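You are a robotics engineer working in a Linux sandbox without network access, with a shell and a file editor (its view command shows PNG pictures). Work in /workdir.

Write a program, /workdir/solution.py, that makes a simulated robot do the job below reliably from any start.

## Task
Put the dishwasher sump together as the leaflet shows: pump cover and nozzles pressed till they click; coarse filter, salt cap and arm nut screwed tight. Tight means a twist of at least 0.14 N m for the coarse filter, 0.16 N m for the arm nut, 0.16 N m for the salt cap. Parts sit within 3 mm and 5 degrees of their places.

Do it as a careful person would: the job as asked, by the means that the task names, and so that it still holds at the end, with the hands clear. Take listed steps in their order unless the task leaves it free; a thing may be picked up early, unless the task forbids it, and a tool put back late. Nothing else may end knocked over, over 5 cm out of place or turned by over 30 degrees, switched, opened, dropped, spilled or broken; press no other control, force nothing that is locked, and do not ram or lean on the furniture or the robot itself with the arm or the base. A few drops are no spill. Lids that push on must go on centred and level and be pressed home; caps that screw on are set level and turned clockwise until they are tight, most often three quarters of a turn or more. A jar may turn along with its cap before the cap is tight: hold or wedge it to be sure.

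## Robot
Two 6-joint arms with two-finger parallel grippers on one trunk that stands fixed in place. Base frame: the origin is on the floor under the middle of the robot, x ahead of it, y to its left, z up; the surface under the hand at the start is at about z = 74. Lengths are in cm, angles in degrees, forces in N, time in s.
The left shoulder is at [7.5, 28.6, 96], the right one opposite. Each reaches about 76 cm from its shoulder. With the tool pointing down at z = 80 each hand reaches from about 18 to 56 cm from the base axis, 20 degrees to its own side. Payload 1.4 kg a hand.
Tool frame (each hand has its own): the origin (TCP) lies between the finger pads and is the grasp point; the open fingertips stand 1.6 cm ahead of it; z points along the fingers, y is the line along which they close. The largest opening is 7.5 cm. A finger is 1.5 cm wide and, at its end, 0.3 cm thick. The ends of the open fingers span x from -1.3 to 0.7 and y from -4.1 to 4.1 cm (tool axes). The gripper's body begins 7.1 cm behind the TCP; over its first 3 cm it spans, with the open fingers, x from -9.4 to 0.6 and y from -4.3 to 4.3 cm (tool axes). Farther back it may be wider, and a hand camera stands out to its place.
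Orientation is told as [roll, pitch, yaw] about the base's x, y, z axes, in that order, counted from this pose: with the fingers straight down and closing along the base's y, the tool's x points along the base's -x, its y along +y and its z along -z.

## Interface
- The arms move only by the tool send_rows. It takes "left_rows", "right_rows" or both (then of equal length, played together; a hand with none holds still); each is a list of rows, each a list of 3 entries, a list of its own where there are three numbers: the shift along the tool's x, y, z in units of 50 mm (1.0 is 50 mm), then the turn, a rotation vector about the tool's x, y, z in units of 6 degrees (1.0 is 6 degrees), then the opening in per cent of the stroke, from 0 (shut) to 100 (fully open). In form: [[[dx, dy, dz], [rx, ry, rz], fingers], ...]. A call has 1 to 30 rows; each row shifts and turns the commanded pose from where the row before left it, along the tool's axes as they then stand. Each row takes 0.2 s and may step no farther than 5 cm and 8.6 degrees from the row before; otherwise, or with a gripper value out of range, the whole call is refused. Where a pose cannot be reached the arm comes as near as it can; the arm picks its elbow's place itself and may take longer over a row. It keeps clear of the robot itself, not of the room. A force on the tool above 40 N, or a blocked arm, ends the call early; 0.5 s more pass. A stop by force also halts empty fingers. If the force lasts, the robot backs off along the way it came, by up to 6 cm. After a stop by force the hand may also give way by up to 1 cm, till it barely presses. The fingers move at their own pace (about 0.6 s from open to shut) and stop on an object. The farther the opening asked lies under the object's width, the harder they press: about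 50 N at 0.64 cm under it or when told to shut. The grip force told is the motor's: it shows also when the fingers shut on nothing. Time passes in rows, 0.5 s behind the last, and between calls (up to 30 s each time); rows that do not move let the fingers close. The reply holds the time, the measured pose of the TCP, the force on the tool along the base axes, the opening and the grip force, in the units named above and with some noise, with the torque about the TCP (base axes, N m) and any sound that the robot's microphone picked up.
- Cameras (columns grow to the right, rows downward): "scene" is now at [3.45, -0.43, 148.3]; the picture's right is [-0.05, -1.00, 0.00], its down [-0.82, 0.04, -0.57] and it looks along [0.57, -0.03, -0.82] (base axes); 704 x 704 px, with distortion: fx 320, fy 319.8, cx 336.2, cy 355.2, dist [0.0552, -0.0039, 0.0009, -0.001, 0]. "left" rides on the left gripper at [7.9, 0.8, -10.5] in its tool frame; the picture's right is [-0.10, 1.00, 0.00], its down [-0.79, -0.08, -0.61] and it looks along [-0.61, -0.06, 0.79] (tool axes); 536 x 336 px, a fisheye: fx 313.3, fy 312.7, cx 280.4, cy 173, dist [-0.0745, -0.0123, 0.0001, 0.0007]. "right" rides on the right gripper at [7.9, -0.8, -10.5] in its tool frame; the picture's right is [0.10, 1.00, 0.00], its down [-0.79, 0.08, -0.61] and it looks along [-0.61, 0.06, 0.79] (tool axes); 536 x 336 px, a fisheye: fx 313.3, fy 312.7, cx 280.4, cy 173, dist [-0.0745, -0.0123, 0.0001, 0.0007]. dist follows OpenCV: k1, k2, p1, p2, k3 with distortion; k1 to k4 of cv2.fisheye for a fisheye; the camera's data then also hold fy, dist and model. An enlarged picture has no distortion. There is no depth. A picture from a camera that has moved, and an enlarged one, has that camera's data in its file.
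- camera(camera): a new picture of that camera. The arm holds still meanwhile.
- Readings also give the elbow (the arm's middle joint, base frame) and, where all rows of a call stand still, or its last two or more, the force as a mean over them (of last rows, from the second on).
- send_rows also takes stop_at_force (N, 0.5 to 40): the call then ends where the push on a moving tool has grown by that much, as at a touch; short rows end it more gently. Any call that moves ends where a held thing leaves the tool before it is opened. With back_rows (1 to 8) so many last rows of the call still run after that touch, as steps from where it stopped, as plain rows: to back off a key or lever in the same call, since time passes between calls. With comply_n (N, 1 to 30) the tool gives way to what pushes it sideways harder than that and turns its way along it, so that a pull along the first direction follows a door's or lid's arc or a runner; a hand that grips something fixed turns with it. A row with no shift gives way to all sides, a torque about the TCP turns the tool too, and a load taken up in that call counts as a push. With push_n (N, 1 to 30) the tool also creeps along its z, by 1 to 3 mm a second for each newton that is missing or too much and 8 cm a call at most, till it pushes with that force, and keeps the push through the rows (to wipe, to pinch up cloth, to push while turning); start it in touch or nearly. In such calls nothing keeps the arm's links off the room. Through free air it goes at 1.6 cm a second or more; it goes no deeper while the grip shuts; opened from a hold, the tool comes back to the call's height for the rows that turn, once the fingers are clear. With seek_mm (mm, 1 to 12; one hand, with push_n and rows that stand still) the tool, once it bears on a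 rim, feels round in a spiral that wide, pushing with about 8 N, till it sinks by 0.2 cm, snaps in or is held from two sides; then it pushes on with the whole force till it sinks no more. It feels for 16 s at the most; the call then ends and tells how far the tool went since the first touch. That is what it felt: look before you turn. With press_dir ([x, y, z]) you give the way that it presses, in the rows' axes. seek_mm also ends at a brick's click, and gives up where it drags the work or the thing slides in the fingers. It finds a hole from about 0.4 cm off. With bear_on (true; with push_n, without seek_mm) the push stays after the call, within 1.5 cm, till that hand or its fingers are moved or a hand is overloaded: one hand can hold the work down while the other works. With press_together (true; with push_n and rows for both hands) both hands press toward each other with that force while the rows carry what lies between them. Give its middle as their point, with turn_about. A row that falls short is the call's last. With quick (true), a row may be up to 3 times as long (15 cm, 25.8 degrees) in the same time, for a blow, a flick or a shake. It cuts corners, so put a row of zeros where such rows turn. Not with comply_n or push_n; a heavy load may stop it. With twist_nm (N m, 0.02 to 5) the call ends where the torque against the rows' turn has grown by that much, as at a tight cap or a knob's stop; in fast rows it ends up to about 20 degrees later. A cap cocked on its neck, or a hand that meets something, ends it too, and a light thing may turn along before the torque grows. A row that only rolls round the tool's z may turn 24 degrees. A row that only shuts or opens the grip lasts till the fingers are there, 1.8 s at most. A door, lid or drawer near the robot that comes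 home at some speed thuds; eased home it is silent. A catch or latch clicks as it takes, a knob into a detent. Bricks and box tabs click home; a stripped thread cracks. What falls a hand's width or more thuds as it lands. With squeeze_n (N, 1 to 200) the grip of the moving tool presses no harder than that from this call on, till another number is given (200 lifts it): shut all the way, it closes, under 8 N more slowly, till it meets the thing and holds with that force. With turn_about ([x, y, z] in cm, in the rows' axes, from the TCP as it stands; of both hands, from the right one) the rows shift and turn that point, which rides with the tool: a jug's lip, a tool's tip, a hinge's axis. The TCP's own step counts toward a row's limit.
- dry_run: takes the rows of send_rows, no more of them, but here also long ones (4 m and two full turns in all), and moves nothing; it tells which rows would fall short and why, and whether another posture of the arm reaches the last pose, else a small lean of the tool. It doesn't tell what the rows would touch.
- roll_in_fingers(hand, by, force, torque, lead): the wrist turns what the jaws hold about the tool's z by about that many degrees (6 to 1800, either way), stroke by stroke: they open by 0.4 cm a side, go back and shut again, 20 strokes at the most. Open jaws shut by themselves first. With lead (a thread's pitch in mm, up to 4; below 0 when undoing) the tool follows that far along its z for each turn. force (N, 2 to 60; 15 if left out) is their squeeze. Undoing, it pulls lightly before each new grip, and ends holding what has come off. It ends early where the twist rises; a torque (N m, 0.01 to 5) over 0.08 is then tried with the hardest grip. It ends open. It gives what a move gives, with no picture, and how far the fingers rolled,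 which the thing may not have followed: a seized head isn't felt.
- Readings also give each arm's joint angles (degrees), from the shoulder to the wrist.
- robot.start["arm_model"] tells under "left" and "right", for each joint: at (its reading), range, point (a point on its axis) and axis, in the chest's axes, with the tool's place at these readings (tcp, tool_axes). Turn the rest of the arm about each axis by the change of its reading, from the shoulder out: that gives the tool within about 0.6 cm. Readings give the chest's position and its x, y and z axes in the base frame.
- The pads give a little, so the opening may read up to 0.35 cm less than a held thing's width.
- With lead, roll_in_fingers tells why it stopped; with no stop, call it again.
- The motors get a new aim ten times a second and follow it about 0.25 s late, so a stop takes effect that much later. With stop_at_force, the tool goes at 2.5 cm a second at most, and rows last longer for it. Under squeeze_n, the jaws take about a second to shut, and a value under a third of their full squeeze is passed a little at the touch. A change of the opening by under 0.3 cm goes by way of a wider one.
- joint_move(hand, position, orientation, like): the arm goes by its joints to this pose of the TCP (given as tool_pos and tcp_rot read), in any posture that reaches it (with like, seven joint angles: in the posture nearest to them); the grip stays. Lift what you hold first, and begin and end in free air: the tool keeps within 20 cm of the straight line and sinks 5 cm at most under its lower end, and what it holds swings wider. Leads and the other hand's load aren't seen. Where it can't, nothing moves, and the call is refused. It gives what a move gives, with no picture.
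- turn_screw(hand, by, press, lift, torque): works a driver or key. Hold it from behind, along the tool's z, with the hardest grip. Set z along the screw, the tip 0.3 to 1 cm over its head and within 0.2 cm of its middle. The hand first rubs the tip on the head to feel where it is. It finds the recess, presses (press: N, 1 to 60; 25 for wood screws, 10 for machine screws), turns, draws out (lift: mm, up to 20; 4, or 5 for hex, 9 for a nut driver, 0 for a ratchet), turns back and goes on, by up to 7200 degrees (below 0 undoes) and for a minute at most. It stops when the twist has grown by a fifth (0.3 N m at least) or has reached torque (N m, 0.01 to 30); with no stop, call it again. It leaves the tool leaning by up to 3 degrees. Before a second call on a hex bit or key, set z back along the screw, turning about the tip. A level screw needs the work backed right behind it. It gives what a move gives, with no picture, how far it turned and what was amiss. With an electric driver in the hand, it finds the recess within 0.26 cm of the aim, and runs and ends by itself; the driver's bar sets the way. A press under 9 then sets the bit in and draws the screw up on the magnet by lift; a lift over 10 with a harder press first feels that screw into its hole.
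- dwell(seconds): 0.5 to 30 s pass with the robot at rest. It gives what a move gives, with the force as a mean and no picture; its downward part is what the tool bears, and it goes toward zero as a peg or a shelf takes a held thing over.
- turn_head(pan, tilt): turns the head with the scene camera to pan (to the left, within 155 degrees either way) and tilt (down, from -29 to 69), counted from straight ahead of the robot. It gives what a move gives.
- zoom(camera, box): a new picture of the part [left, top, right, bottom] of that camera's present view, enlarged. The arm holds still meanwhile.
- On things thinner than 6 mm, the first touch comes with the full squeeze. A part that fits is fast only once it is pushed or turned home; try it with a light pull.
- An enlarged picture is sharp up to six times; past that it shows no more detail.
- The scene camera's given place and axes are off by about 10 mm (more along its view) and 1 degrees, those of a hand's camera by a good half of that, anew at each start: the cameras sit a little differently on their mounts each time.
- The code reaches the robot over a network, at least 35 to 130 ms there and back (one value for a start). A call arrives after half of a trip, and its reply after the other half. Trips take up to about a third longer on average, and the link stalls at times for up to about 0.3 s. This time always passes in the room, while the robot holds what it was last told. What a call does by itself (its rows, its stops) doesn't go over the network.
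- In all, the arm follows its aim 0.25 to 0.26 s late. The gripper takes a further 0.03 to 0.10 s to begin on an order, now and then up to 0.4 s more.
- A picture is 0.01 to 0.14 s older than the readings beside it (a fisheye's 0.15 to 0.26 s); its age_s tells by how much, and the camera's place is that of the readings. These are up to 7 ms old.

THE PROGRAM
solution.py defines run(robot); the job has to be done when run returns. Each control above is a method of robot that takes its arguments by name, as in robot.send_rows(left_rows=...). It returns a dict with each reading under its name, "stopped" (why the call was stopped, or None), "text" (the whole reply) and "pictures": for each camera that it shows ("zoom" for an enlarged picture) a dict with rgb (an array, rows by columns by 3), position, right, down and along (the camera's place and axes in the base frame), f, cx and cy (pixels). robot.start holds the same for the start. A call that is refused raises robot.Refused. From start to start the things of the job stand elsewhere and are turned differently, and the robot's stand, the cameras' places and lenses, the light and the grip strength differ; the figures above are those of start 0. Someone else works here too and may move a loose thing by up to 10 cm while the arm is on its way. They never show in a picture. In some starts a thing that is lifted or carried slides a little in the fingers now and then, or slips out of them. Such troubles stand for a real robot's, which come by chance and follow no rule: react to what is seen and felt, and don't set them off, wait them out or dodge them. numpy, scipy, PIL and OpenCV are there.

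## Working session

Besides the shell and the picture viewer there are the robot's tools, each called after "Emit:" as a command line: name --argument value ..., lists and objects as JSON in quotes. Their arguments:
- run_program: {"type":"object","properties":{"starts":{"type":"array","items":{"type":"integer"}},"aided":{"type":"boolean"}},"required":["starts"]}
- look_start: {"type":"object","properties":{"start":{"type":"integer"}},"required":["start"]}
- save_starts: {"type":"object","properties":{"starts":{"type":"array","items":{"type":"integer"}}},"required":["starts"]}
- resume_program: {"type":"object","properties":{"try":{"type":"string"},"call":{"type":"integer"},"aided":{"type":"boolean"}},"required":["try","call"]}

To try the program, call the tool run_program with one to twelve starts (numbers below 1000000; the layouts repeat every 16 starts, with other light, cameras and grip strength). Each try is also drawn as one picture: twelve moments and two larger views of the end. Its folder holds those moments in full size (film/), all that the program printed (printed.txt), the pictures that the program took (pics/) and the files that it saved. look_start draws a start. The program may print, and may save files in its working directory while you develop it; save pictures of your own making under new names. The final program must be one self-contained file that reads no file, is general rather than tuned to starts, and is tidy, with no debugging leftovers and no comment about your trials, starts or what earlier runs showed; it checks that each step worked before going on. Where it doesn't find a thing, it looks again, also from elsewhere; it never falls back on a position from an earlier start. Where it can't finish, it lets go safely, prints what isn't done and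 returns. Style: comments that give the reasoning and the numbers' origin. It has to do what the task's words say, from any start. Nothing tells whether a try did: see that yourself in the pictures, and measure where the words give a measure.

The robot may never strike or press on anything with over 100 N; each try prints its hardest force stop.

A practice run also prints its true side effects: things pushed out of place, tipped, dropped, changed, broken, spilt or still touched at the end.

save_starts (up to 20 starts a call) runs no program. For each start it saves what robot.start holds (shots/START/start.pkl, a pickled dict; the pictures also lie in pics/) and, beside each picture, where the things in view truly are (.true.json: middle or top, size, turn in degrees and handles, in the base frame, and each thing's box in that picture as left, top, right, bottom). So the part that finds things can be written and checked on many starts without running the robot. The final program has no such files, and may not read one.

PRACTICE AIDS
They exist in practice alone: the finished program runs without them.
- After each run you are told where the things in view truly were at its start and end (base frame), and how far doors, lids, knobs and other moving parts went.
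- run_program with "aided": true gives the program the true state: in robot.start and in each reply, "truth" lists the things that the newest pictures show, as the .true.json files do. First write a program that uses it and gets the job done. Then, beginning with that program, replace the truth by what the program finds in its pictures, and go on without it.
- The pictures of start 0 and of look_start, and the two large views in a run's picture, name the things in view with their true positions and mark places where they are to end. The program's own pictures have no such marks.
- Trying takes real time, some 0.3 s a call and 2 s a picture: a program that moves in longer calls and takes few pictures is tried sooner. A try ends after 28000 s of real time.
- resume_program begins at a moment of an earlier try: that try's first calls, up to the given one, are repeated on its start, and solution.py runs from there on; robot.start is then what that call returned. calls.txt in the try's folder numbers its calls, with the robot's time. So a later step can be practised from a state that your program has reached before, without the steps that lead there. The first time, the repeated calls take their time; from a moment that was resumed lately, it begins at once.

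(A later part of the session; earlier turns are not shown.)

```bash
cd /workdir && cat src/10_geometry.py src/20_shape.py src/30_view.py
```

```text
# ----------------------------------------------------------------------------------------------
# Geometry. Lengths are in cm, angles in radians, poses are 4 x 4 matrices.
# ----------------------------------------------------------------------------------------------
DEG = np.pi / 180
UP = np.array([0.0, 0.0, 1.0])
inv = np.linalg.inv
norm = np.linalg.norm


def rotation(vector):
    return cv2.Rodrigues(np.asarray(vector, float))[0]


def rotvec(matrix):
    return Rotation.from_matrix(matrix[:3, :3]).as_rotvec()


def turned(angle):
    return rotation([0, 0, angle])


def frame(axes=None, origin=(0, 0, 0)):
    pose = np.eye(4)
    if axes is not None:
        pose[:3, :3] = axes[:3, :3]
    pose[:3, 3] = origin
    return pose


def upright(x, y, z, yaw=0.0):
    return frame(turned(yaw), (x, y, z))


def shifted(pose, shift):
    return frame(pose, pose[:3, 3] + shift)


def nudged(pose, step):
    """The pose shifted by step[:3] and turned about its own origin by step[3:]."""
    return frame(rotation(step[3:]) @ pose[:3, :3], pose[:3, 3] + step[:3])


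def offset(pose, base):
    """The step that nudges base into pose."""
    return np.r_[pose[:3, 3] - base[:3, 3], rotvec(pose[:3, :3] @ base[:3, :3].T)]


def apply(pose, points):
    return np.asarray(points, float) @ pose[:3, :3].T + pose[:3, 3]


def yaw_of(pose):
    return np.arctan2(pose[1, 0] - pose[0, 1], pose[0, 0] + pose[1, 1])


def tilt_of(pose):
    return np.arccos(np.clip(pose[2, 2], -1, 1))


def wrapped(angle, period=2 * np.pi):
    return (angle + period / 2) % period - period / 2


def unit(vectors):
    return vectors / np.maximum(norm(vectors, axis=-1, keepdims=True), 1e-12)


class Shape:
    """A rigid thing as the cameras see it: points along its edges, and the surfaces that hide."""

    def __init__(self, spacing):
        self.spacing = spacing
        self.points = np.zeros((0, 3))
        self.tangents = np.zeros((0, 3))
        self.bands = []     # turned surfaces: x, y, r0, z0, r1, z1
        self.flanks = []    # those of them whose outline shows
        self.blocks = []    # lowest and highest corner
        self.spheres = []   # height of the centre, radius

    def _along(self, length):
        count = max(2, int(length / self.spacing + 0.37))
        return (np.arange(count)[:, None] + 0.5) / count

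    def _add(self, points, tangents):
        self.points = np.vstack([self.points, points])
        self.tangents = np.vstack([self.tangents, np.broadcast_to(tangents, points.shape)])
        return self

    def lines(self, *corners):
        corners = np.array(corners, float)
        for a, b in zip(corners, corners[1:]):
            self._add(a + (b - a) * self._along(norm(b - a)), unit(b - a))
        return self

    def rectangle(self, x0, x1, y0, y1, z):
        return self.lines((x0, y0, z), (x1, y0, z), (x1, y1, z), (x0, y1, z), (x0, y0, z))

    def box(self, x, y, z0, z1, solid=True):
        """A centred box that reaches x and y to either side, with its twelve edges."""
        for corner in itertools.product((-x, x), (-y, y)):
            self.lines((*corner, z0), (*corner, z1))
        self.rectangle(-x, x, -y, y, z0).rectangle(-x, x, -y, y, z1)
        return self.block(-x, x, -y, y, z0, z1) if solid else self

    def circle(self, radius, z, at=(0, 0)):
        angle = 2 * np.pi * self._along(max(2 * np.pi * radius, 16 * self.spacing))
        cos, sin = np.cos(angle), np.sin(angle)
        return self._add(np.hstack([cos, sin, 0 * cos]) * radius + (*at, z),
                         np.hstack([-sin, cos, 0 * cos]))

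    def block(self, x0, x1, y0, y1, z0, z1):
        self.blocks.append(((x0, y0, z0), (x1, y1, z1)))
        return self

    def sphere(self, z, radius):
        self.spheres.append((z, radius))
        return self

    def lathe(self, profile, at=(0, 0), faint=()):
        """A turned body from its (radius, height) corners; the faint ones show no usable edge."""
        for index, (radius, z) in enumerate(profile):
            if radius > 0 and index not in faint:
                self.circle(radius, z, at)
        for (r0, z0), (r1, z1) in zip(profile, profile[1:]):
            self.bands.append((*at, r0, z0, r1, z1))
            if z1 - z0 > 0.25:
                self.flanks.append((*at, r0, z0, r1, z1))
        return self

    def hull(self):
        """Up to about 120 points that mark out the room that the thing takes."""
        balls = [z * UP + radius * np.vstack([np.eye(3), -np.eye(3)]) for z, radius in self.spheres]
        return np.vstack([self.points[::len(self.points) // 120 + 1], *balls])

    def middle(self):
        return UP * self.hull[:, 2].max() / 2

    def reach(self):
        return norm(self.hull[:, :2], axis=1).max()

    def distance(self, points):
        """How far points (any leading axes) are from the surface; below zero inside a block."""
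        nearest = np.full(points.shape[:-1], np.inf)
        for low, high in self.blocks:
            out = np.maximum(low - points, points - high)
            nearest = np.minimum(nearest, norm(np.maximum(out, 0), axis=-1) + np.minimum(out.max(-1), 0))
        for x, y, r0, z0, r1, z1 in self.bands:
            r, z = np.hypot(points[..., 0] - x, points[..., 1] - y) - r0, points[..., 2] - z0
            share = np.clip((r * (r1 - r0) + z * (z1 - z0)) / ((r1 - r0) ** 2 + (z1 - z0) ** 2), 0, 1)
            nearest = np.minimum(nearest, np.hypot(r - share * (r1 - r0), z - share * (z1 - z0)))
        for z, radius in self.spheres:
            nearest = np.minimum(nearest, norm(points - z * UP, axis=-1) - radius)
        return nearest

    def edges(self, eye):
        """Edge points and their directions, with the outlines of round bodies seen from eye."""
        points, tangents = [self.points], [self.tangents]
        for x, y, r0, z0, r1, z1 in self.flanks:
            cosine = (r0 + (r1 - r0) * (eye[2] - z0) / (z1 - z0)) / np.hypot(eye[0] - x, eye[1] - y)
            for side in (-1, 1) if abs(cosine) < 0.9 else ():
                angle = np.arctan2(eye[1] - y, eye[0] - x) + side * np.arccos(cosine)
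                out = np.array([np.cos(angle), np.sin(angle), 0])
                a, b = out * r0 + (x, y, z0), out * r1 + (x, y, z1)
                points.append(a + (b - a) * self._along(z1 - z0))
                tangents.append(np.broadcast_to(unit(b - a), points[-1].shape))
        for z, radius in self.spheres:
            away = eye - z * UP
            across = unit(np.cross(away, (0.6, 0.8, 0)))
            upward = np.cross(unit(away), across)
            angle = 2 * np.pi * self._along(2 * np.pi * radius)
            ratio = radius ** 2 / (away @ away)
            points.append(z * UP + away * ratio + radius * np.sqrt(1 - ratio)
                          * (np.cos(angle) * across + np.sin(angle) * upward))
            tangents.append(np.cos(angle) * upward - np.sin(angle) * across)
        return np.vstack(points), np.vstack(tangents)

    def hides(self, eye, points, skin=0.04):
        """Which of the points lie behind a surface by more than skin, seen from eye."""
        ray = unit(eye - points)
        ray[np.abs(ray) < 1e-9] = 1e-9
        reach = norm(eye - points, axis=1)
        hidden = np.zeros(len(points), bool)
        dx, dy, dz = ray.T
        for low, high in self.blocks:
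            a, b = (low - points) / ray, (high - points) / ray
            enter, leave = np.minimum(a, b).max(1), np.maximum(a, b).min(1)
            hidden |= (leave > enter + 0.04) & (leave > skin) & (enter < reach)
        for x, y, r0, z0, r1, z1 in self.bands:
            px, py, pz = (points - (x, y, z0)).T
            if abs(z1 - z0) < 0.01:
                t = -pz / dz
                r = np.hypot(px + t * dx, py + t * dy)
                hidden |= (t > skin) & (t < reach) & ((r - r0) * (r - r1) < 0)
                continue
            slope = (r1 - r0) / (z1 - z0)
            r = r0 + slope * pz
            a = dx * dx + dy * dy - (slope * dz) ** 2 + 1e-12
            b = px * dx + py * dy - r * slope * dz
            root = b * b - a * (px * px + py * py - r * r)
            for sign in (-1, 1):
                t = (sign * np.sqrt(np.abs(root)) - b) / a
                share = (pz + t * dz) / (z1 - z0)
                hidden |= (root > 0) & (t > skin) & (t < reach) & (share > 0) & (share < 1)
        for z, radius in self.spheres:
            t = ((z * UP - points) * ray).sum(1)
            hidden |= (t > skin) & (norm(points + t[:, None] * ray - z * UP, axis=1) < radius)
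        return hidden


class View:
    """An enlarged picture, which is a plain pinhole view, and where its camera is thought to be."""

    def __init__(self, picture, pose):
        self.rgb = np.asarray(picture["rgb"])
        self.size = self.rgb.shape[0]
        self.f = float(picture["f"])
        self.centre = np.array([picture["cx"], picture["cy"]], float) - 0.5
        self.pose = pose
        self.blind = np.zeros(self.rgb.shape[:2], np.uint8)    # where the robot itself shows
        # The square root lifts edges in the dark tub to the weight of those on the bright table;
        # colour counts more than brightness, because shadows have none.
        red, green, blue = cv2.split(20 * np.sqrt(self.rgb.astype(np.float32) + 8))
        self.image = cv2.merge([cv2.GaussianBlur((red + green + blue) / 3, (0, 0), 0.6),
                                cv2.GaussianBlur(0.9 * (red - green), (0, 0), 0.9),
                                cv2.GaussianBlur(0.3 * (red + green - 2 * blue), (0, 0), 0.9)])
        self._maps = {}

    def project(self, points):
        """Pixels of points that are given in the camera's frame."""
        return self.centre + self.f * points[..., :2] / np.maximum(points[..., 2:], 0.1)

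    def pixels(self, points):
        return self.project(apply(inv(self.pose), points))

    def ground(self, pixels, z):
        """Where the rays through these pixels meet the height z."""
        flat = (np.asarray(pixels, float) - self.centre) / self.f
        rays = flat @ self.pose[:3, :2].T + self.pose[:3, 2]
        return self.pose[:3, 3] + rays * (z - self.pose[2, 3]) / rays[..., 2:]

    def shows(self, pixels, margin=4):
        inside = ((pixels > margin) & (pixels < self.size - 1 - margin)).all(-1)
        index = np.clip(pixels, 0, self.size - 1).astype(int)
        return inside & (self.blind[index[..., 1], index[..., 0]] == 0)

    def edges(self, things, others=()):
        """The visible edge points and directions of things, a list of (shape, pose).

        others may hide them. Edges that pass close behind another thing are left out too,
        because it is just how the two stand to each other that is not yet known."""
        eye = self.pose[:3, 3]
        found = [(pose, *shape.edges(apply(inv(pose), eye))) for shape, pose in things]
        points = np.vstack([apply(pose, p) for pose, p, _ in found])
        tangents = np.vstack([t @ pose[:3, :3].T for pose, _, t in found])
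        keep = self.shows(self.pixels(points)) & ((points - eye) @ self.pose[:3, 2] > 3)
        keep &= np.abs((unit(points - eye) * tangents).sum(1)) < 0.97
        points, tangents = points[keep], tangents[keep]
        beside = [0.12 * sign * self.pose[:3, axis] for axis in (0, 1) for sign in (-1, 1)]
        for group, shifts, skin in ((things, [0], 0.04), (others, beside, 0.5)):
            for (shape, pose), shift in itertools.product(group, shifts):
                back = inv(pose)
                keep = ~shape.hides(apply(back, eye), apply(back, points + shift), skin)
                points, tangents = points[keep], tangents[keep]
        return points, tangents

    def outline(self, points, tangents):
        """Pixels and unit normals of edge points."""
        pixels = self.pixels(points)
        along = unit(self.pixels(points + 0.01 * tangents) - pixels)
        return pixels, along[:, ::-1] * (1, -1)

    def crossings(self, pixels, normals, reach, count=5):
        """The strongest edges along each normal: their distances and strengths (0 to 1)."""
        steps = np.arange(-reach - 2, reach + 3, dtype=np.float32)
        total = 0
        for aside in (-2.4, -1.2, 0, 1.2, 2.4):
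            grid = ((pixels + aside * normals[:, ::-1] * (1, -1))[:, None]
                    + steps[:, None] * normals[:, None]).astype(np.float32)
            total = total + cv2.remap(self.image, grid, None, cv2.INTER_LINEAR,
                                      borderMode=cv2.BORDER_REPLICATE)
        slope = norm(total[:, 2:] - total[:, :-2], axis=2) / 10
        before, here, after = slope[:, :-2], slope[:, 1:-1], slope[:, 2:]
        peaks = np.where((here >= before) & (here > after), here, 0)
        places = steps[2:-2] + 0.5 * (after - before) / np.maximum(2 * here - before - after, 1e-6)
        order = np.argsort(-peaks, axis=1)[:, :count]
        peaks = np.take_along_axis(peaks, order, 1)
        places = np.where(peaks > 0, np.take_along_axis(places, order, 1), 99)
        peaks = np.maximum(peaks - 0.6, 0)    # the cameras' grain gives slopes up to about 0.6
        return places, peaks / (peaks + 1.5)

    def tints(self):
        """Brightness, redness and blueness as logarithms, counted from those of the table's mat.

        The mat fills most of a wide picture, and dividing by it takes out light and colour cast."""
        red, green, blue = cv2.split(np.log(cv2.GaussianBlur(self.rgb.astype(np.float32), (0, 0), 1) + 8))
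        tints = cv2.merge([green, red - green, blue - green])
        return tints - np.median(tints[self.size // 4:-self.size // 4:4, ::4], axis=(0, 1))

    def tints_at(self, points):
        index = np.clip(np.round(self.pixels(points)), 0, self.size - 1).astype(int)
        return self.tints[index[..., 1], index[..., 0]]

    def edge_maps(self, slack):
        """For eight directions: how near each pixel is to an edge that runs that way (0 to 1)."""
        if slack not in self._maps:
            image = cv2.GaussianBlur(self.image, (0, 0), 0.9)
            gx, gy = (cv2.Sobel(image, cv2.CV_32F, a, 1 - a) / 8 for a in (1, 0))
            xx, yy, xy = (gx * gx).sum(2), (gy * gy).sum(2), (gx * gy).sum(2)
            strength = np.maximum(np.hypot(xx - yy, 2 * xy) ** 0.5 - 0.7, 0)
            strength /= strength + 1.2
            angle = 0.5 * np.arctan2(2 * xy, xx - yy)
            disc = cv2.getStructuringElement(cv2.MORPH_ELLIPSE, (2 * (slack // 2) + 1,) * 2)
            maps = []
            for direction in np.arange(8) * np.pi / 8:
                agrees = np.clip(1.8 - np.abs(wrapped(angle - direction, np.pi)) / 0.24, 0, 1)
                spread = cv2.dilate((strength * agrees).astype(np.float32), disc)
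                maps.append(cv2.GaussianBlur(spread, (0, 0), 0.4 * slack))
            self._maps[slack] = np.array(maps)
        return self._maps[slack]

    def match(self, pixels, normals, slack):
        """How well outlines (any leading axes, then points) lie on edges of the picture."""
        direction = np.round(np.arctan2(normals[..., 1], normals[..., 0]) * 8 / np.pi).astype(int) % 8
        index = np.clip(np.round(pixels), 0, self.size - 1).astype(int)
        near = self.edge_maps(slack)[direction, index[..., 1], index[..., 0]]
        return np.where(self.shows(pixels, 1), near, 0.15).mean(-1)
```

```bash
cd /workdir && cat src/40_fit.py src/60_search.py
```

```text
# quality: share of the visible edges that were found; spread: covariance of a nudge of the pose.
Fit = collections.namedtuple("Fit", "pose quality spread count")


def doubt(across, height, tilt, yaw):
    """A covariance for nudges, from standard deviations in cm and degrees."""
    return np.diag([across, across, height, tilt * DEG, tilt * DEG, yaw * DEG]) ** 2 + 1e-10 * np.eye(6)


def lever(arm):
    """Turns a nudge about one point into the same motion told about a point arm further on."""
    matrix = np.eye(6)
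    matrix[:3, 3:] = np.cross(arm, np.eye(3))
    return matrix


def normal_motion(view, points, normals, pivot):
    """How far each edge point moves along its normal, in pixels, per unit of a nudge about pivot."""
    local = apply(inv(view.pose), points)
    depth = local[:, 2:]
    inward = -(normals * local[:, :2]).sum(1, keepdims=True) / depth
    by_shift = view.f / depth * np.hstack([normals, inward]) @ view.pose[:3, :3].T
    return np.hstack([by_shift, np.cross(points - pivot, by_shift)])


def likely_poses(view, parts, pose, prior, others, count):
    """A random search through the prior that narrows down; gives the few best distinct poses."""
    points, tangents = view.edges([(shape, pose @ place) for shape, place in parts], others)
    if len(points) < 12:
        return []
    random = np.random.default_rng(0)
    some = random.permutation(len(points))[:220]
    points = points[some]
    normals = view.outline(points, tangents[some])[1]
    root = np.linalg.cholesky(prior)
    motion = normal_motion(view, points, normals, pose[:3, 3]) @ root / np.sqrt(len(points))
    _, gains, axes = np.linalg.svd(motion, full_matrices=False)
    root = root @ axes.T
    draws = 1.2 * random.standard_normal((int(np.clip(np.prod(1 + gains / 1.5) * 12, 300, 6000)), 6))
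    for slack in (11, 7, 3) if gains[0] > 6 else (5, 3):
        steps = draws @ root.T
        turns = Rotation.from_rotvec(-steps[:, 3:]).as_matrix()
        pixels = view.pixels((points - pose[:3, 3]) @ turns + (pose[:3, 3] + steps[:, :3])[:, None])
        order = np.argsort(0.003 * (draws ** 2).sum(1) - view.match(pixels, normals, slack))[:400]
        best = []
        while len(order) and len(best) < 24:
            best.append(order[0])
            order = order[norm((draws[order] - draws[order[0]]) * gains, axis=1) > 1 + slack / 3]
        kept = draws[best]
        scatter = random.standard_normal((50, *kept.shape)) * np.minimum(0.2 * slack / gains, 0.6)
        draws = np.vstack([kept, (kept + scatter).reshape(-1, 6)])
    return [nudged(pose, root @ draw) for draw in kept[:count]]


def snapped(views, parts, pose, guess, prior, others, widths=(3.0, 1.5, 0.8)):
    """Pulls the model's edges on to the nearest edges of the pictures, ever more choosily."""
    stiffness = inv(prior)
    for width in widths:
        motions, places, strengths, weights = [], [], [], []
        for view in views:
            points, tangents = view.edges([(shape, pose @ place) for shape, place in parts], others)
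            if len(points) < 8:
                continue
            pixels, normals = view.outline(points, tangents)
            motions.append(normal_motion(view, points, normals, pose[:3, 3]))
            place, strength = view.crossings(pixels, normals, int(3 * width) + 2)
            places.append(place)
            strengths.append(strength)
            # Points less than 8 pixels apart share their errors, so they share their weight.
            apart = np.median(norm(np.diff(pixels, axis=0), axis=1))
            weights.append(np.full(len(points), min(apart / 8, 1)))
        if not motions:
            return Fit(guess, 0.0, prior, 0)
        motion, place, strength, weight = map(np.concatenate, (motions, places, strengths, weights))
        step, gone = np.zeros(6), offset(pose, guess)
        for narrowing in (1, 1, 0.8, 0.8, 0.65, 0.65):
            miss = place - (motion @ step)[:, None]
            pull = strength ** 2 * np.exp(-0.5 * (miss / (width * narrowing)) ** 2)
            pull *= (weight / (pull.sum(1) + 0.15) / (width * narrowing) ** 2)[:, None]
            known = stiffness + motion.T @ (motion * pull.sum(1, keepdims=True))
            step = np.linalg.solve(known, motion.T @ (pull * place).sum(1) - stiffness @ gone)
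        pose = nudged(pose, step)
    miss = place - (motion @ step)[:, None]
    found = (np.minimum(strength / 0.5, 1) * np.exp(-0.5 * miss ** 2)).max(1)
    return Fit(pose, np.average(found, weights=weight), inv(known), len(found))


def fitted(views, parts, guess, prior, others=(), tries=3):
    """The pose near guess at which parts, a list of (shape, place), best explain the pictures."""
    starts = [guess] + likely_poses(views[0], parts, guess, prior, others, tries)
    fits = [snapped(views, parts, start, guess, prior, others) for start in starts]
    most = max(fit.count for fit in fits) + 1

    def merit(fit):
        gone = offset(fit.pose, guess)
        return fit.quality * (fit.count / most) ** 0.3 - 0.002 * gone @ np.linalg.solve(prior, gone)

    return max(fits, key=merit)




# ----------------------------------------------------------------------------------------------
# Finding things with the scene camera.
# ----------------------------------------------------------------------------------------------
def zoomed(robot, camera, lens, points):
    """An enlarged picture that holds the points, which are given in the camera's frame."""
    off_axis = np.arctan2(norm(points[:, :2], axis=1), points[:, 2])
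    radius = np.tan(np.minimum(off_axis, 1.2)) if camera == "scene" else off_axis
    pixels = unit(points[:, :2]) * lens["f"] * radius[:, None] + (lens["cx"], lens["cy"])
    size = np.array(lens["rgb"].shape[1::-1])
    half = max(np.ptp(pixels, axis=0).max(), size[0] / 6) / 2    # sharp up to six times
    half = np.minimum(half, size / 2)
    middle = np.clip((pixels.min(0) + pixels.max(0)) / 2, half, size - half)
    box = [int(round(side)) for side in (*(middle - half), *(middle + half))]
    return robot.zoom(camera=camera, box=box)["pictures"]["zoom"]


def told_pose(picture):
    axes = np.array([picture["right"], picture["down"], picture["along"]]).T
    return frame(Rotation.from_matrix(axes).as_matrix(), picture["position"])


def corners_of(region):
    return np.array([(x, y, TABLE) for x in region[:2] for y in region[2:]], float)


def likeness(view, thing, points):
    """How like the thing's colour the picture is at these points (0 to 1, over the last axis)."""
    miss = view.tints_at(points) - thing.colour
    leeway = 0.06 + 0.3 * norm(thing.colour[1:])    # a glint pales a strong colour
    hue = np.exp(-0.5 * (miss[..., 1:] ** 2).sum(-1) / leeway ** 2).mean(-1)
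    return hue * np.exp(-0.5 * (miss[..., 0].mean(-1) / 0.35) ** 2)


def paint_of(thing, rest):
    """Points at which the thing, lying as rest, shows its colour: a small ring, and a stricter set."""
    shape = thing.shape
    radius, height = thing.paint if rest[2, 2] > 0.9 else (min(thing.paint[0], shape.middle[2] / 2), shape.middle[2])
    angle = np.arange(20) * np.pi / 10
    ring = np.c_[radius * np.cos(angle), radius * np.sin(angle), 0 * angle] + apply(rest, height * UP)
    if shape.reach < 5:
        return ring, ring
    # A long thing must show its colour all along its border: the sieve's holes alone have enough
    # edges to match any outline.
    top = shape.hull[np.abs(shape.hull[:, 2] - height) < 0.7]
    return ring, apply(rest, top - 0.5 * np.sign(top) * (1, 1, 0))


def judged(view, thing, rest, spot, others):
    """How well the picture shows the thing lying as rest about this spot (0 to 1), and its pose."""
    fit = snapped([view], [(thing.shape, rest)], spot, spot, doubt(0.4, 0.02, 0.2, 6), others)
    colour = likeness(view, thing, apply(fit.pose, paint_of(thing, rest)[1]))
    return fit.quality * colour ** 0.5 * min(1, fit.count / 40), upright(*fit.pose[:3, 3], yaw_of(fit.pose)) @ rest


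def searched(view, thing, rest, spots, others):
    """Tries the thing, lying as rest, on all spots and turned every way; gives (score, pose)s."""
    ring, paint = paint_of(thing, rest)
    colour = likeness(view, thing, spots[:, None] + ring)
    spots = spots[np.argsort(-colour)[:min(2500, (colour > max(0.25, 0.6 * colour.max())).sum())]]
    period = thing.period if abs(rest[2, 2]) > 0.9 else 2 * np.pi
    reach = norm(apply(rest, thing.shape.hull)[:, :2], axis=1).max()
    random, tried = np.random.default_rng(0), []
    tiles = np.floor(spots[:, :2] / (12 + 3 * reach)) @ (1, 100)    # within a tile the same edges show
    for tile, yaw in itertools.product(np.unique(tiles), np.arange(0, period + 1e-6, 0.6 / reach)):
        here = spots[tiles == tile]
        colour = likeness(view, thing, here[:, None] + paint[::len(paint) // 25 + 1] @ turned(-yaw))
        here, colour = here[colour > 0.4], colour[colour > 0.4]
        if not len(here):
            continue
        points, tangents = view.edges([(thing.shape, upright(*here[0], yaw) @ rest)])
        if len(points) < 12:
            continue
        some = random.permutation(len(points))[:70]
        normals = view.outline(points[some], tangents[some])[1]
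        pixels = view.pixels(points[some] + (here - here[0])[:, None])
        scores = view.match(pixels, normals, 5 if reach > 5 else 3) * colour ** 0.5
        tried += [(scores[index], *here[index], yaw) for index in np.argsort(-scores)[:40]]
    tried, found = np.array(sorted(tried, reverse=True)), []
    while len(tried) and len(found) < 5:
        spot, apart = upright(*tried[0, 1:]), tried - tried[0]
        tried = tried[(norm(apart[:, 1:3], axis=1) > 0.8 + 0.1 * reach)
                      | (np.abs(wrapped(apart[:, 4], period or 1)) > 0.5)]
        found.append(judged(view, thing, rest, spot, others))
    return sorted(found, key=lambda entry: -entry[0])
```

```bash
cd /workdir && cat src/50_kit.py
```

```text
# ----------------------------------------------------------------------------------------------
# The kit. Its sizes were measured by fitting these same models to close pictures from many sides.
# Every thing has its origin in the middle of its foot, z up and x along its length or its rib.
# ----------------------------------------------------------------------------------------------
TABLE = 74.0

# Places on the sump, whose x points to the salt neck's end and whose y points away from the robot.
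FLOOR, DECK = 1.2, 5.2
BALL_SEAT, PUMP, STUD = (-9.75, -3.6), (-9.05, 2.21), (-2.74, -0.49)
SPINDLE, NECK = (3.57, 1.83), (10.59, -3.96)
INNER_HOLE, OUTER_HOLE = 4.77, 8.44    # from the middle of the nozzle arm
SIEVE_REST = (-1.75, 0.47, -1.4)       # the block on which the sieve is laid out, from the sieve


def sump_shape():
    shape = Shape(0.3).box(14.25, 7.77, 0.1, DECK, solid=False).block(-14.25, 14.25, -7.77, 7.77, 0, FLOOR)
    shape.rectangle(-12.77, 6.29, -5.98, 5.98, DECK).rectangle(-12.77, 6.29, -5.98, 5.98, FLOOR)
    shape.block(-14.25, -12.77, -7.77, 7.77, 0, DECK).block(6.29, 14.25, -7.77, 7.77, 0, DECK)
    shape.block(-14.25, 14.25, -7.77, -5.98, 0, DECK).block(-14.25, 14.25, 5.98, 7.77, 0, DECK)
    for at, outer, inner, foot, top in ((PUMP, 2.48, 2.15, FLOOR, 2.35), (STUD, 2.97, 2.55, FLOOR, 1.87),
                                        (BALL_SEAT, 1.25, 0.52, FLOOR, 1.96), (NECK, 1.93, 1.47, DECK, 6.57)):
        shape.lathe([(outer, foot), (outer, top), (inner, top), (inner, foot)], at, faint=(0, 3))
    shape.lathe([(0.24, FLOOR), (0.24, 2.82), (0, 2.82)], PUMP, faint=(0,))
    shape.lathe([(0.283, FLOOR), (0.283, 2.82), (0, 2.82)], STUD, faint=(0,))
    return shape.lathe([(1.305, FLOOR), (1.305, 8.87), (0.694, 8.87), (0.694, 11.85), (0.496, 11.85),
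                        (0.496, 13.13), (0, 13.13)], SPINDLE, faint=(4,))


def sieve_shape():
    """The sieve's origin is in its collar. Its dots are the best edges that it has."""
    shape = Shape(0.25).block(-10.6, 9.6, -6.1, 7.1, 0, 0.17)
    shape.rectangle(-10.57, 9.57, -6.06, 7.06, 0.35).rectangle(-10.18, 9.18, -5.67, 6.7, 0.35)
    shape.lathe([(2.92, 0.18), (2.92, 1.2), (2.64, 1.2), (2.64, 0.18)], faint=(0, 3))
    for x, y in itertools.product(2 * np.arange(9) - 8.32, 2 * np.arange(5) - 3.07):
        if np.hypot(x, y) > 3.6 and np.hypot(x - 6.3, y - 2.3) > 2.3:
            shape.circle(0.75, 0.18, (x, y))
    return shape.circle(1.4, 0.18, np.subtract(SPINDLE, STUD))


def coarse_filter_shape():
    shape = Shape(0.15).box(1.965, 0.37, 6, 7.33)
    for z in (1.26, 2.54, 3.74, 4.7):    # the hoops of its lattice
        shape.circle(1.81, z)
    return shape.lathe([(1.804, 0.11), (1.804, 5.51), (2.394, 5.51), (2.394, 5.9), (2.295, 6), (0, 6)], faint=(1,))


def nozzle_arm_shape():
    shape = Shape(0.15).box(10.15, 1.233, 0.125, 1.353, solid=False).block(-10.15, 10.15, -1.23, 1.23, 0.125, 1.25)
    for x in (-OUTER_HOLE, -INNER_HOLE, INNER_HOLE, OUTER_HOLE):
        shape.circle(0.388, 1.26, (x, 0))    # the foot of the hole's chamfer
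    return shape.lathe([(1.678, 0.125), (1.678, 2), (0.707, 2), (0.707, 0)], faint=(0, 3))


def nozzle_shape():
    return Shape(0.07).lathe([(0, 0.08), (0.388, 0.08), (0.388, 0.7), (0.736, 0.7), (0.736, 1.78), (0.544, 1.99),
                              (0.17, 1.99), (0, 1.99)], faint=(2,))


# A way to take an upright thing. width: between the pads; lowest: how far down on the thing the
# fingertips may come; yaws: the ways that the fingers may lean, in the thing's frame (None: any
# way); along: the thing's x at the pads; seats: whether the fingers leave room for seating it.
Grip = collections.namedtuple("Grip", "width lowest yaws along seats", defaults=(None, 0.0, True))
RIB_ENDS, RIB_SIDES = (-np.pi / 2, np.pi / 2), (0, np.pi)

# A way to take a thing however it lies. height: the thing's z at the pads; across: the thing's
# axis along which they close ("r": any diameter).
Clamp = collections.namedtuple("Clamp", "width height across along", defaults=("r", 0.0))


@dataclasses.dataclass(eq=False)
class Thing:
    name: str
    shape: Shape
    colour: tuple              # as View.tints gives it
    paint: tuple               # radius and height of a circle on which that colour shows
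    period: float = 0.0        # the turn after which it looks the same again (0: it is round)
    grips: list = ()
    clamps: list = ()
    pose: np.ndarray = None    # None while it is not known
    stray: bool = False        # it may lie anywhere and any way up
    fast: bool = False         # it has clicked, or its thread has caught
    tried: tuple = ()          # the tool's axes in the grasps that have not got it seated
    backdrop: dict = None      # the last scene pictures in which it stood where it was expected

    @property
    def model(self):
        return self.shape, self.pose

    @property
    def centre(self):
        return apply(self.pose, self.shape.middle)


def make_kit():
    def lathe(spacing, profile, *faint):
        return Shape(spacing).lathe(profile, faint=faint)

    impeller = lathe(0.1, [(1.8, 0.05), (1.8, 0.28), (0.7, 0.28), (0.7, 2), (0.33, 2), (0.33, 0.05), (1.8, 0.05)], 2, 6)
    cover = lathe(0.15, [(2.88, 0.1), (2.88, 1.86), (2.78, 1.98), (0, 1.98)]).circle(2.88, 1.66).box(1.78, 0.24, 1.98, 3.1)
    fine = lathe(0.15, [(2.46, 0.16), (2.46, 5.02), (2.835, 5.02), (2.835, 6), (2.248, 6), (2.025, 5.81), (2.025, 0)], 1, 6)
    cap = lathe(0.12, [(2.448, 0.03), (2.448, 1.31), (2.438, 1.647), (2.29, 1.8), (0, 1.8)])
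    ring = lathe(0.1, [(1.3, 0.08), (1.3, 0.8), (0.733, 0.8), (0.733, 0)], 3)
    nut = lathe(0.1, [(1.494, 0.477), (1.494, 1.5), (0.533, 1.5), (0.533, 0)], 3)
    things = [
        Thing("sump", sump_shape(), (-0.2, 0.13, 0.11), (6.9, DECK), 2 * np.pi),
        Thing("peg board", Shape(0.3).box(10.5, 6.2, 0, 1.3), (0.13, 0.31, -0.21), (5.5, 1.3), np.pi),
        Thing("sieve rest", Shape(0.3).box(5.75, 5, 0, 1.4), (0.13, 0.31, -0.21), (4, 1.4), np.pi),
        Thing("valve ball", Shape(0.08).sphere(0.9, 0.9), (-0.29, 0.8, -0.66), (0.4, 1.1), 0,
              [Grip(1.8, 0.45)], [Clamp(1.8, 0.9)]),
        Thing("pump impeller", impeller, (0.11, 0.15, 0.07), (1.2, 0.5), 0,
              [Grip(1.4, 1.25)], [Clamp(1.4, 1.4), Clamp(3.6, 0.2)]),
        Thing("pump cover", cover, (0.43, 0.14, 0.09), (2.3, 1.93), np.pi,
              [Grip(3.6, 2.15, RIB_ENDS), Grip(5.8, 0.5, seats=False)], [Clamp(5.8, 1.1), Clamp(3.6, 2.6, "x")]),
        Thing("flat sieve", sieve_shape(), (-0.4, 0.16, 0.09), (5, 0.28), 2 * np.pi,
              [Grip(5.9, 0.45)], [Clamp(5.9, 0.9)]),
        Thing("fine filter", fine, (-0.27, -0.34, 0.6), (2.5, 6), 0,
              [Grip(5.67, 5.25)], [Clamp(4.92, 3.2), Clamp(4.92, 1), Clamp(5.67, 5.5)]),
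        Thing("coarse filter", coarse_filter_shape(), (-0.28, 0.1, 0.15), (1.6, 6), np.pi,
              [Grip(3.95, 6.35, RIB_ENDS), Grip(0.75, 6.35, RIB_SIDES), Grip(4.8, 5.15, seats=False)],
              [Clamp(3.6, 3.7), Clamp(3.6, 1), Clamp(4.8, 5.75), Clamp(0.75, 6.8, "y")]),
        Thing("salt cap", cap, (-0.03, -0.42, 0.15), (1.7, 1.8), 0,
              [Grip(4.9, 0.4)], [Clamp(4.9, 0.9), Clamp(1.8, 0.9, "z")]),
        Thing("thrust ring", ring, (0.51, 0.15, 0.09), (1.03, 0.8), 0,
              [Grip(2.55, 0.15)], [Clamp(2.55, 0.5), Clamp(0.8, 0.4, "z")]),
        Thing("nozzle arm", nozzle_arm_shape(), (0.18, 0.11, 0.15), (1.05, 1.9), np.pi, [Grip(3.25, 1.45)],
              [Clamp(3.3, 1, "y"), Clamp(2, 1, "z"), Clamp(2.45, 0.75, "y", -3), Clamp(2.45, 0.75, "y", 3),
               Clamp(1.3, 0.75, "z", -3), Clamp(1.3, 0.75, "z", 3)]),
        Thing("arm nut", nut, (-0.67, 0.13, 0.16), (1.0, 1.5), 0,
              [Grip(3.0, 0.45)], [Clamp(3.0, 0.9), Clamp(1.5, 0.75, "z")])]
    for name, colour in (("yellow", (0.3, 0.31, -1.03)), ("green", (-0.07, -0.44, -0.34))):
        things += [Thing(f"{name} nozzle {number}", nozzle_shape(), colour, (0.5, 1.7), 0,
                         [Grip(1.5, 0.9)], [Clamp(1.5, 1.3), Clamp(1.95, 1, "z")]) for number in (1, 2)]
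    return {thing.name: thing for thing in things}


# place: of the seated part, in the frame of its mate; gates: how high above that place it is when
# its foot meets a rim that it has to pass; thread: how high it is where its thread starts;
# lead: how far a turn draws it down.
Step = collections.namedtuple("Step", "part place gates clicks thread lead mate", defaults=(False, 0, 0, "sump"))

# The leaflet's steps, in its order. The outer nozzles go last: each nozzle steers the freely
# turning arm while it is held, and the outer ones do that with the longer lever.
STEPS = [
    Step("valve ball", (*BALL_SEAT, 1.6), (0.5,)),
    Step("pump impeller", (*PUMP, FLOOR), (1.7,)),
    Step("pump cover", (*PUMP, 1.8), (0.6,), clicks=True),
    Step("flat sieve", (*STUD, DECK), (8.0, 3.8)),
    Step("fine filter", (*STUD, 1.4), (5.0, 0.5)),
    Step("coarse filter", (*STUD, 1.9), (5.5, 1.05), thread=0.7, lead=0.3),
    Step("salt cap", (*NECK, 5.3), (1.3,), thread=0.65, lead=0.4),
    Step("thrust ring", (*SPINDLE, 9.0), (4.2, 2.9)),
    Step("nozzle arm", (*SPINDLE, 9.8), (3.4, 2.1)),
    Step("arm nut", (*SPINDLE, 11.9), (1.3,), thread=0.9, lead=0.15),
    *(Step(f"{colour} nozzle {number}", (side * hole, 0, 0.64), (0.7,), clicks=True, mate="nozzle arm")
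      for colour, hole in (("green", INNER_HOLE), ("yellow", OUTER_HOLE)) for number, side in ((1, -1), (2, 1)))]
```

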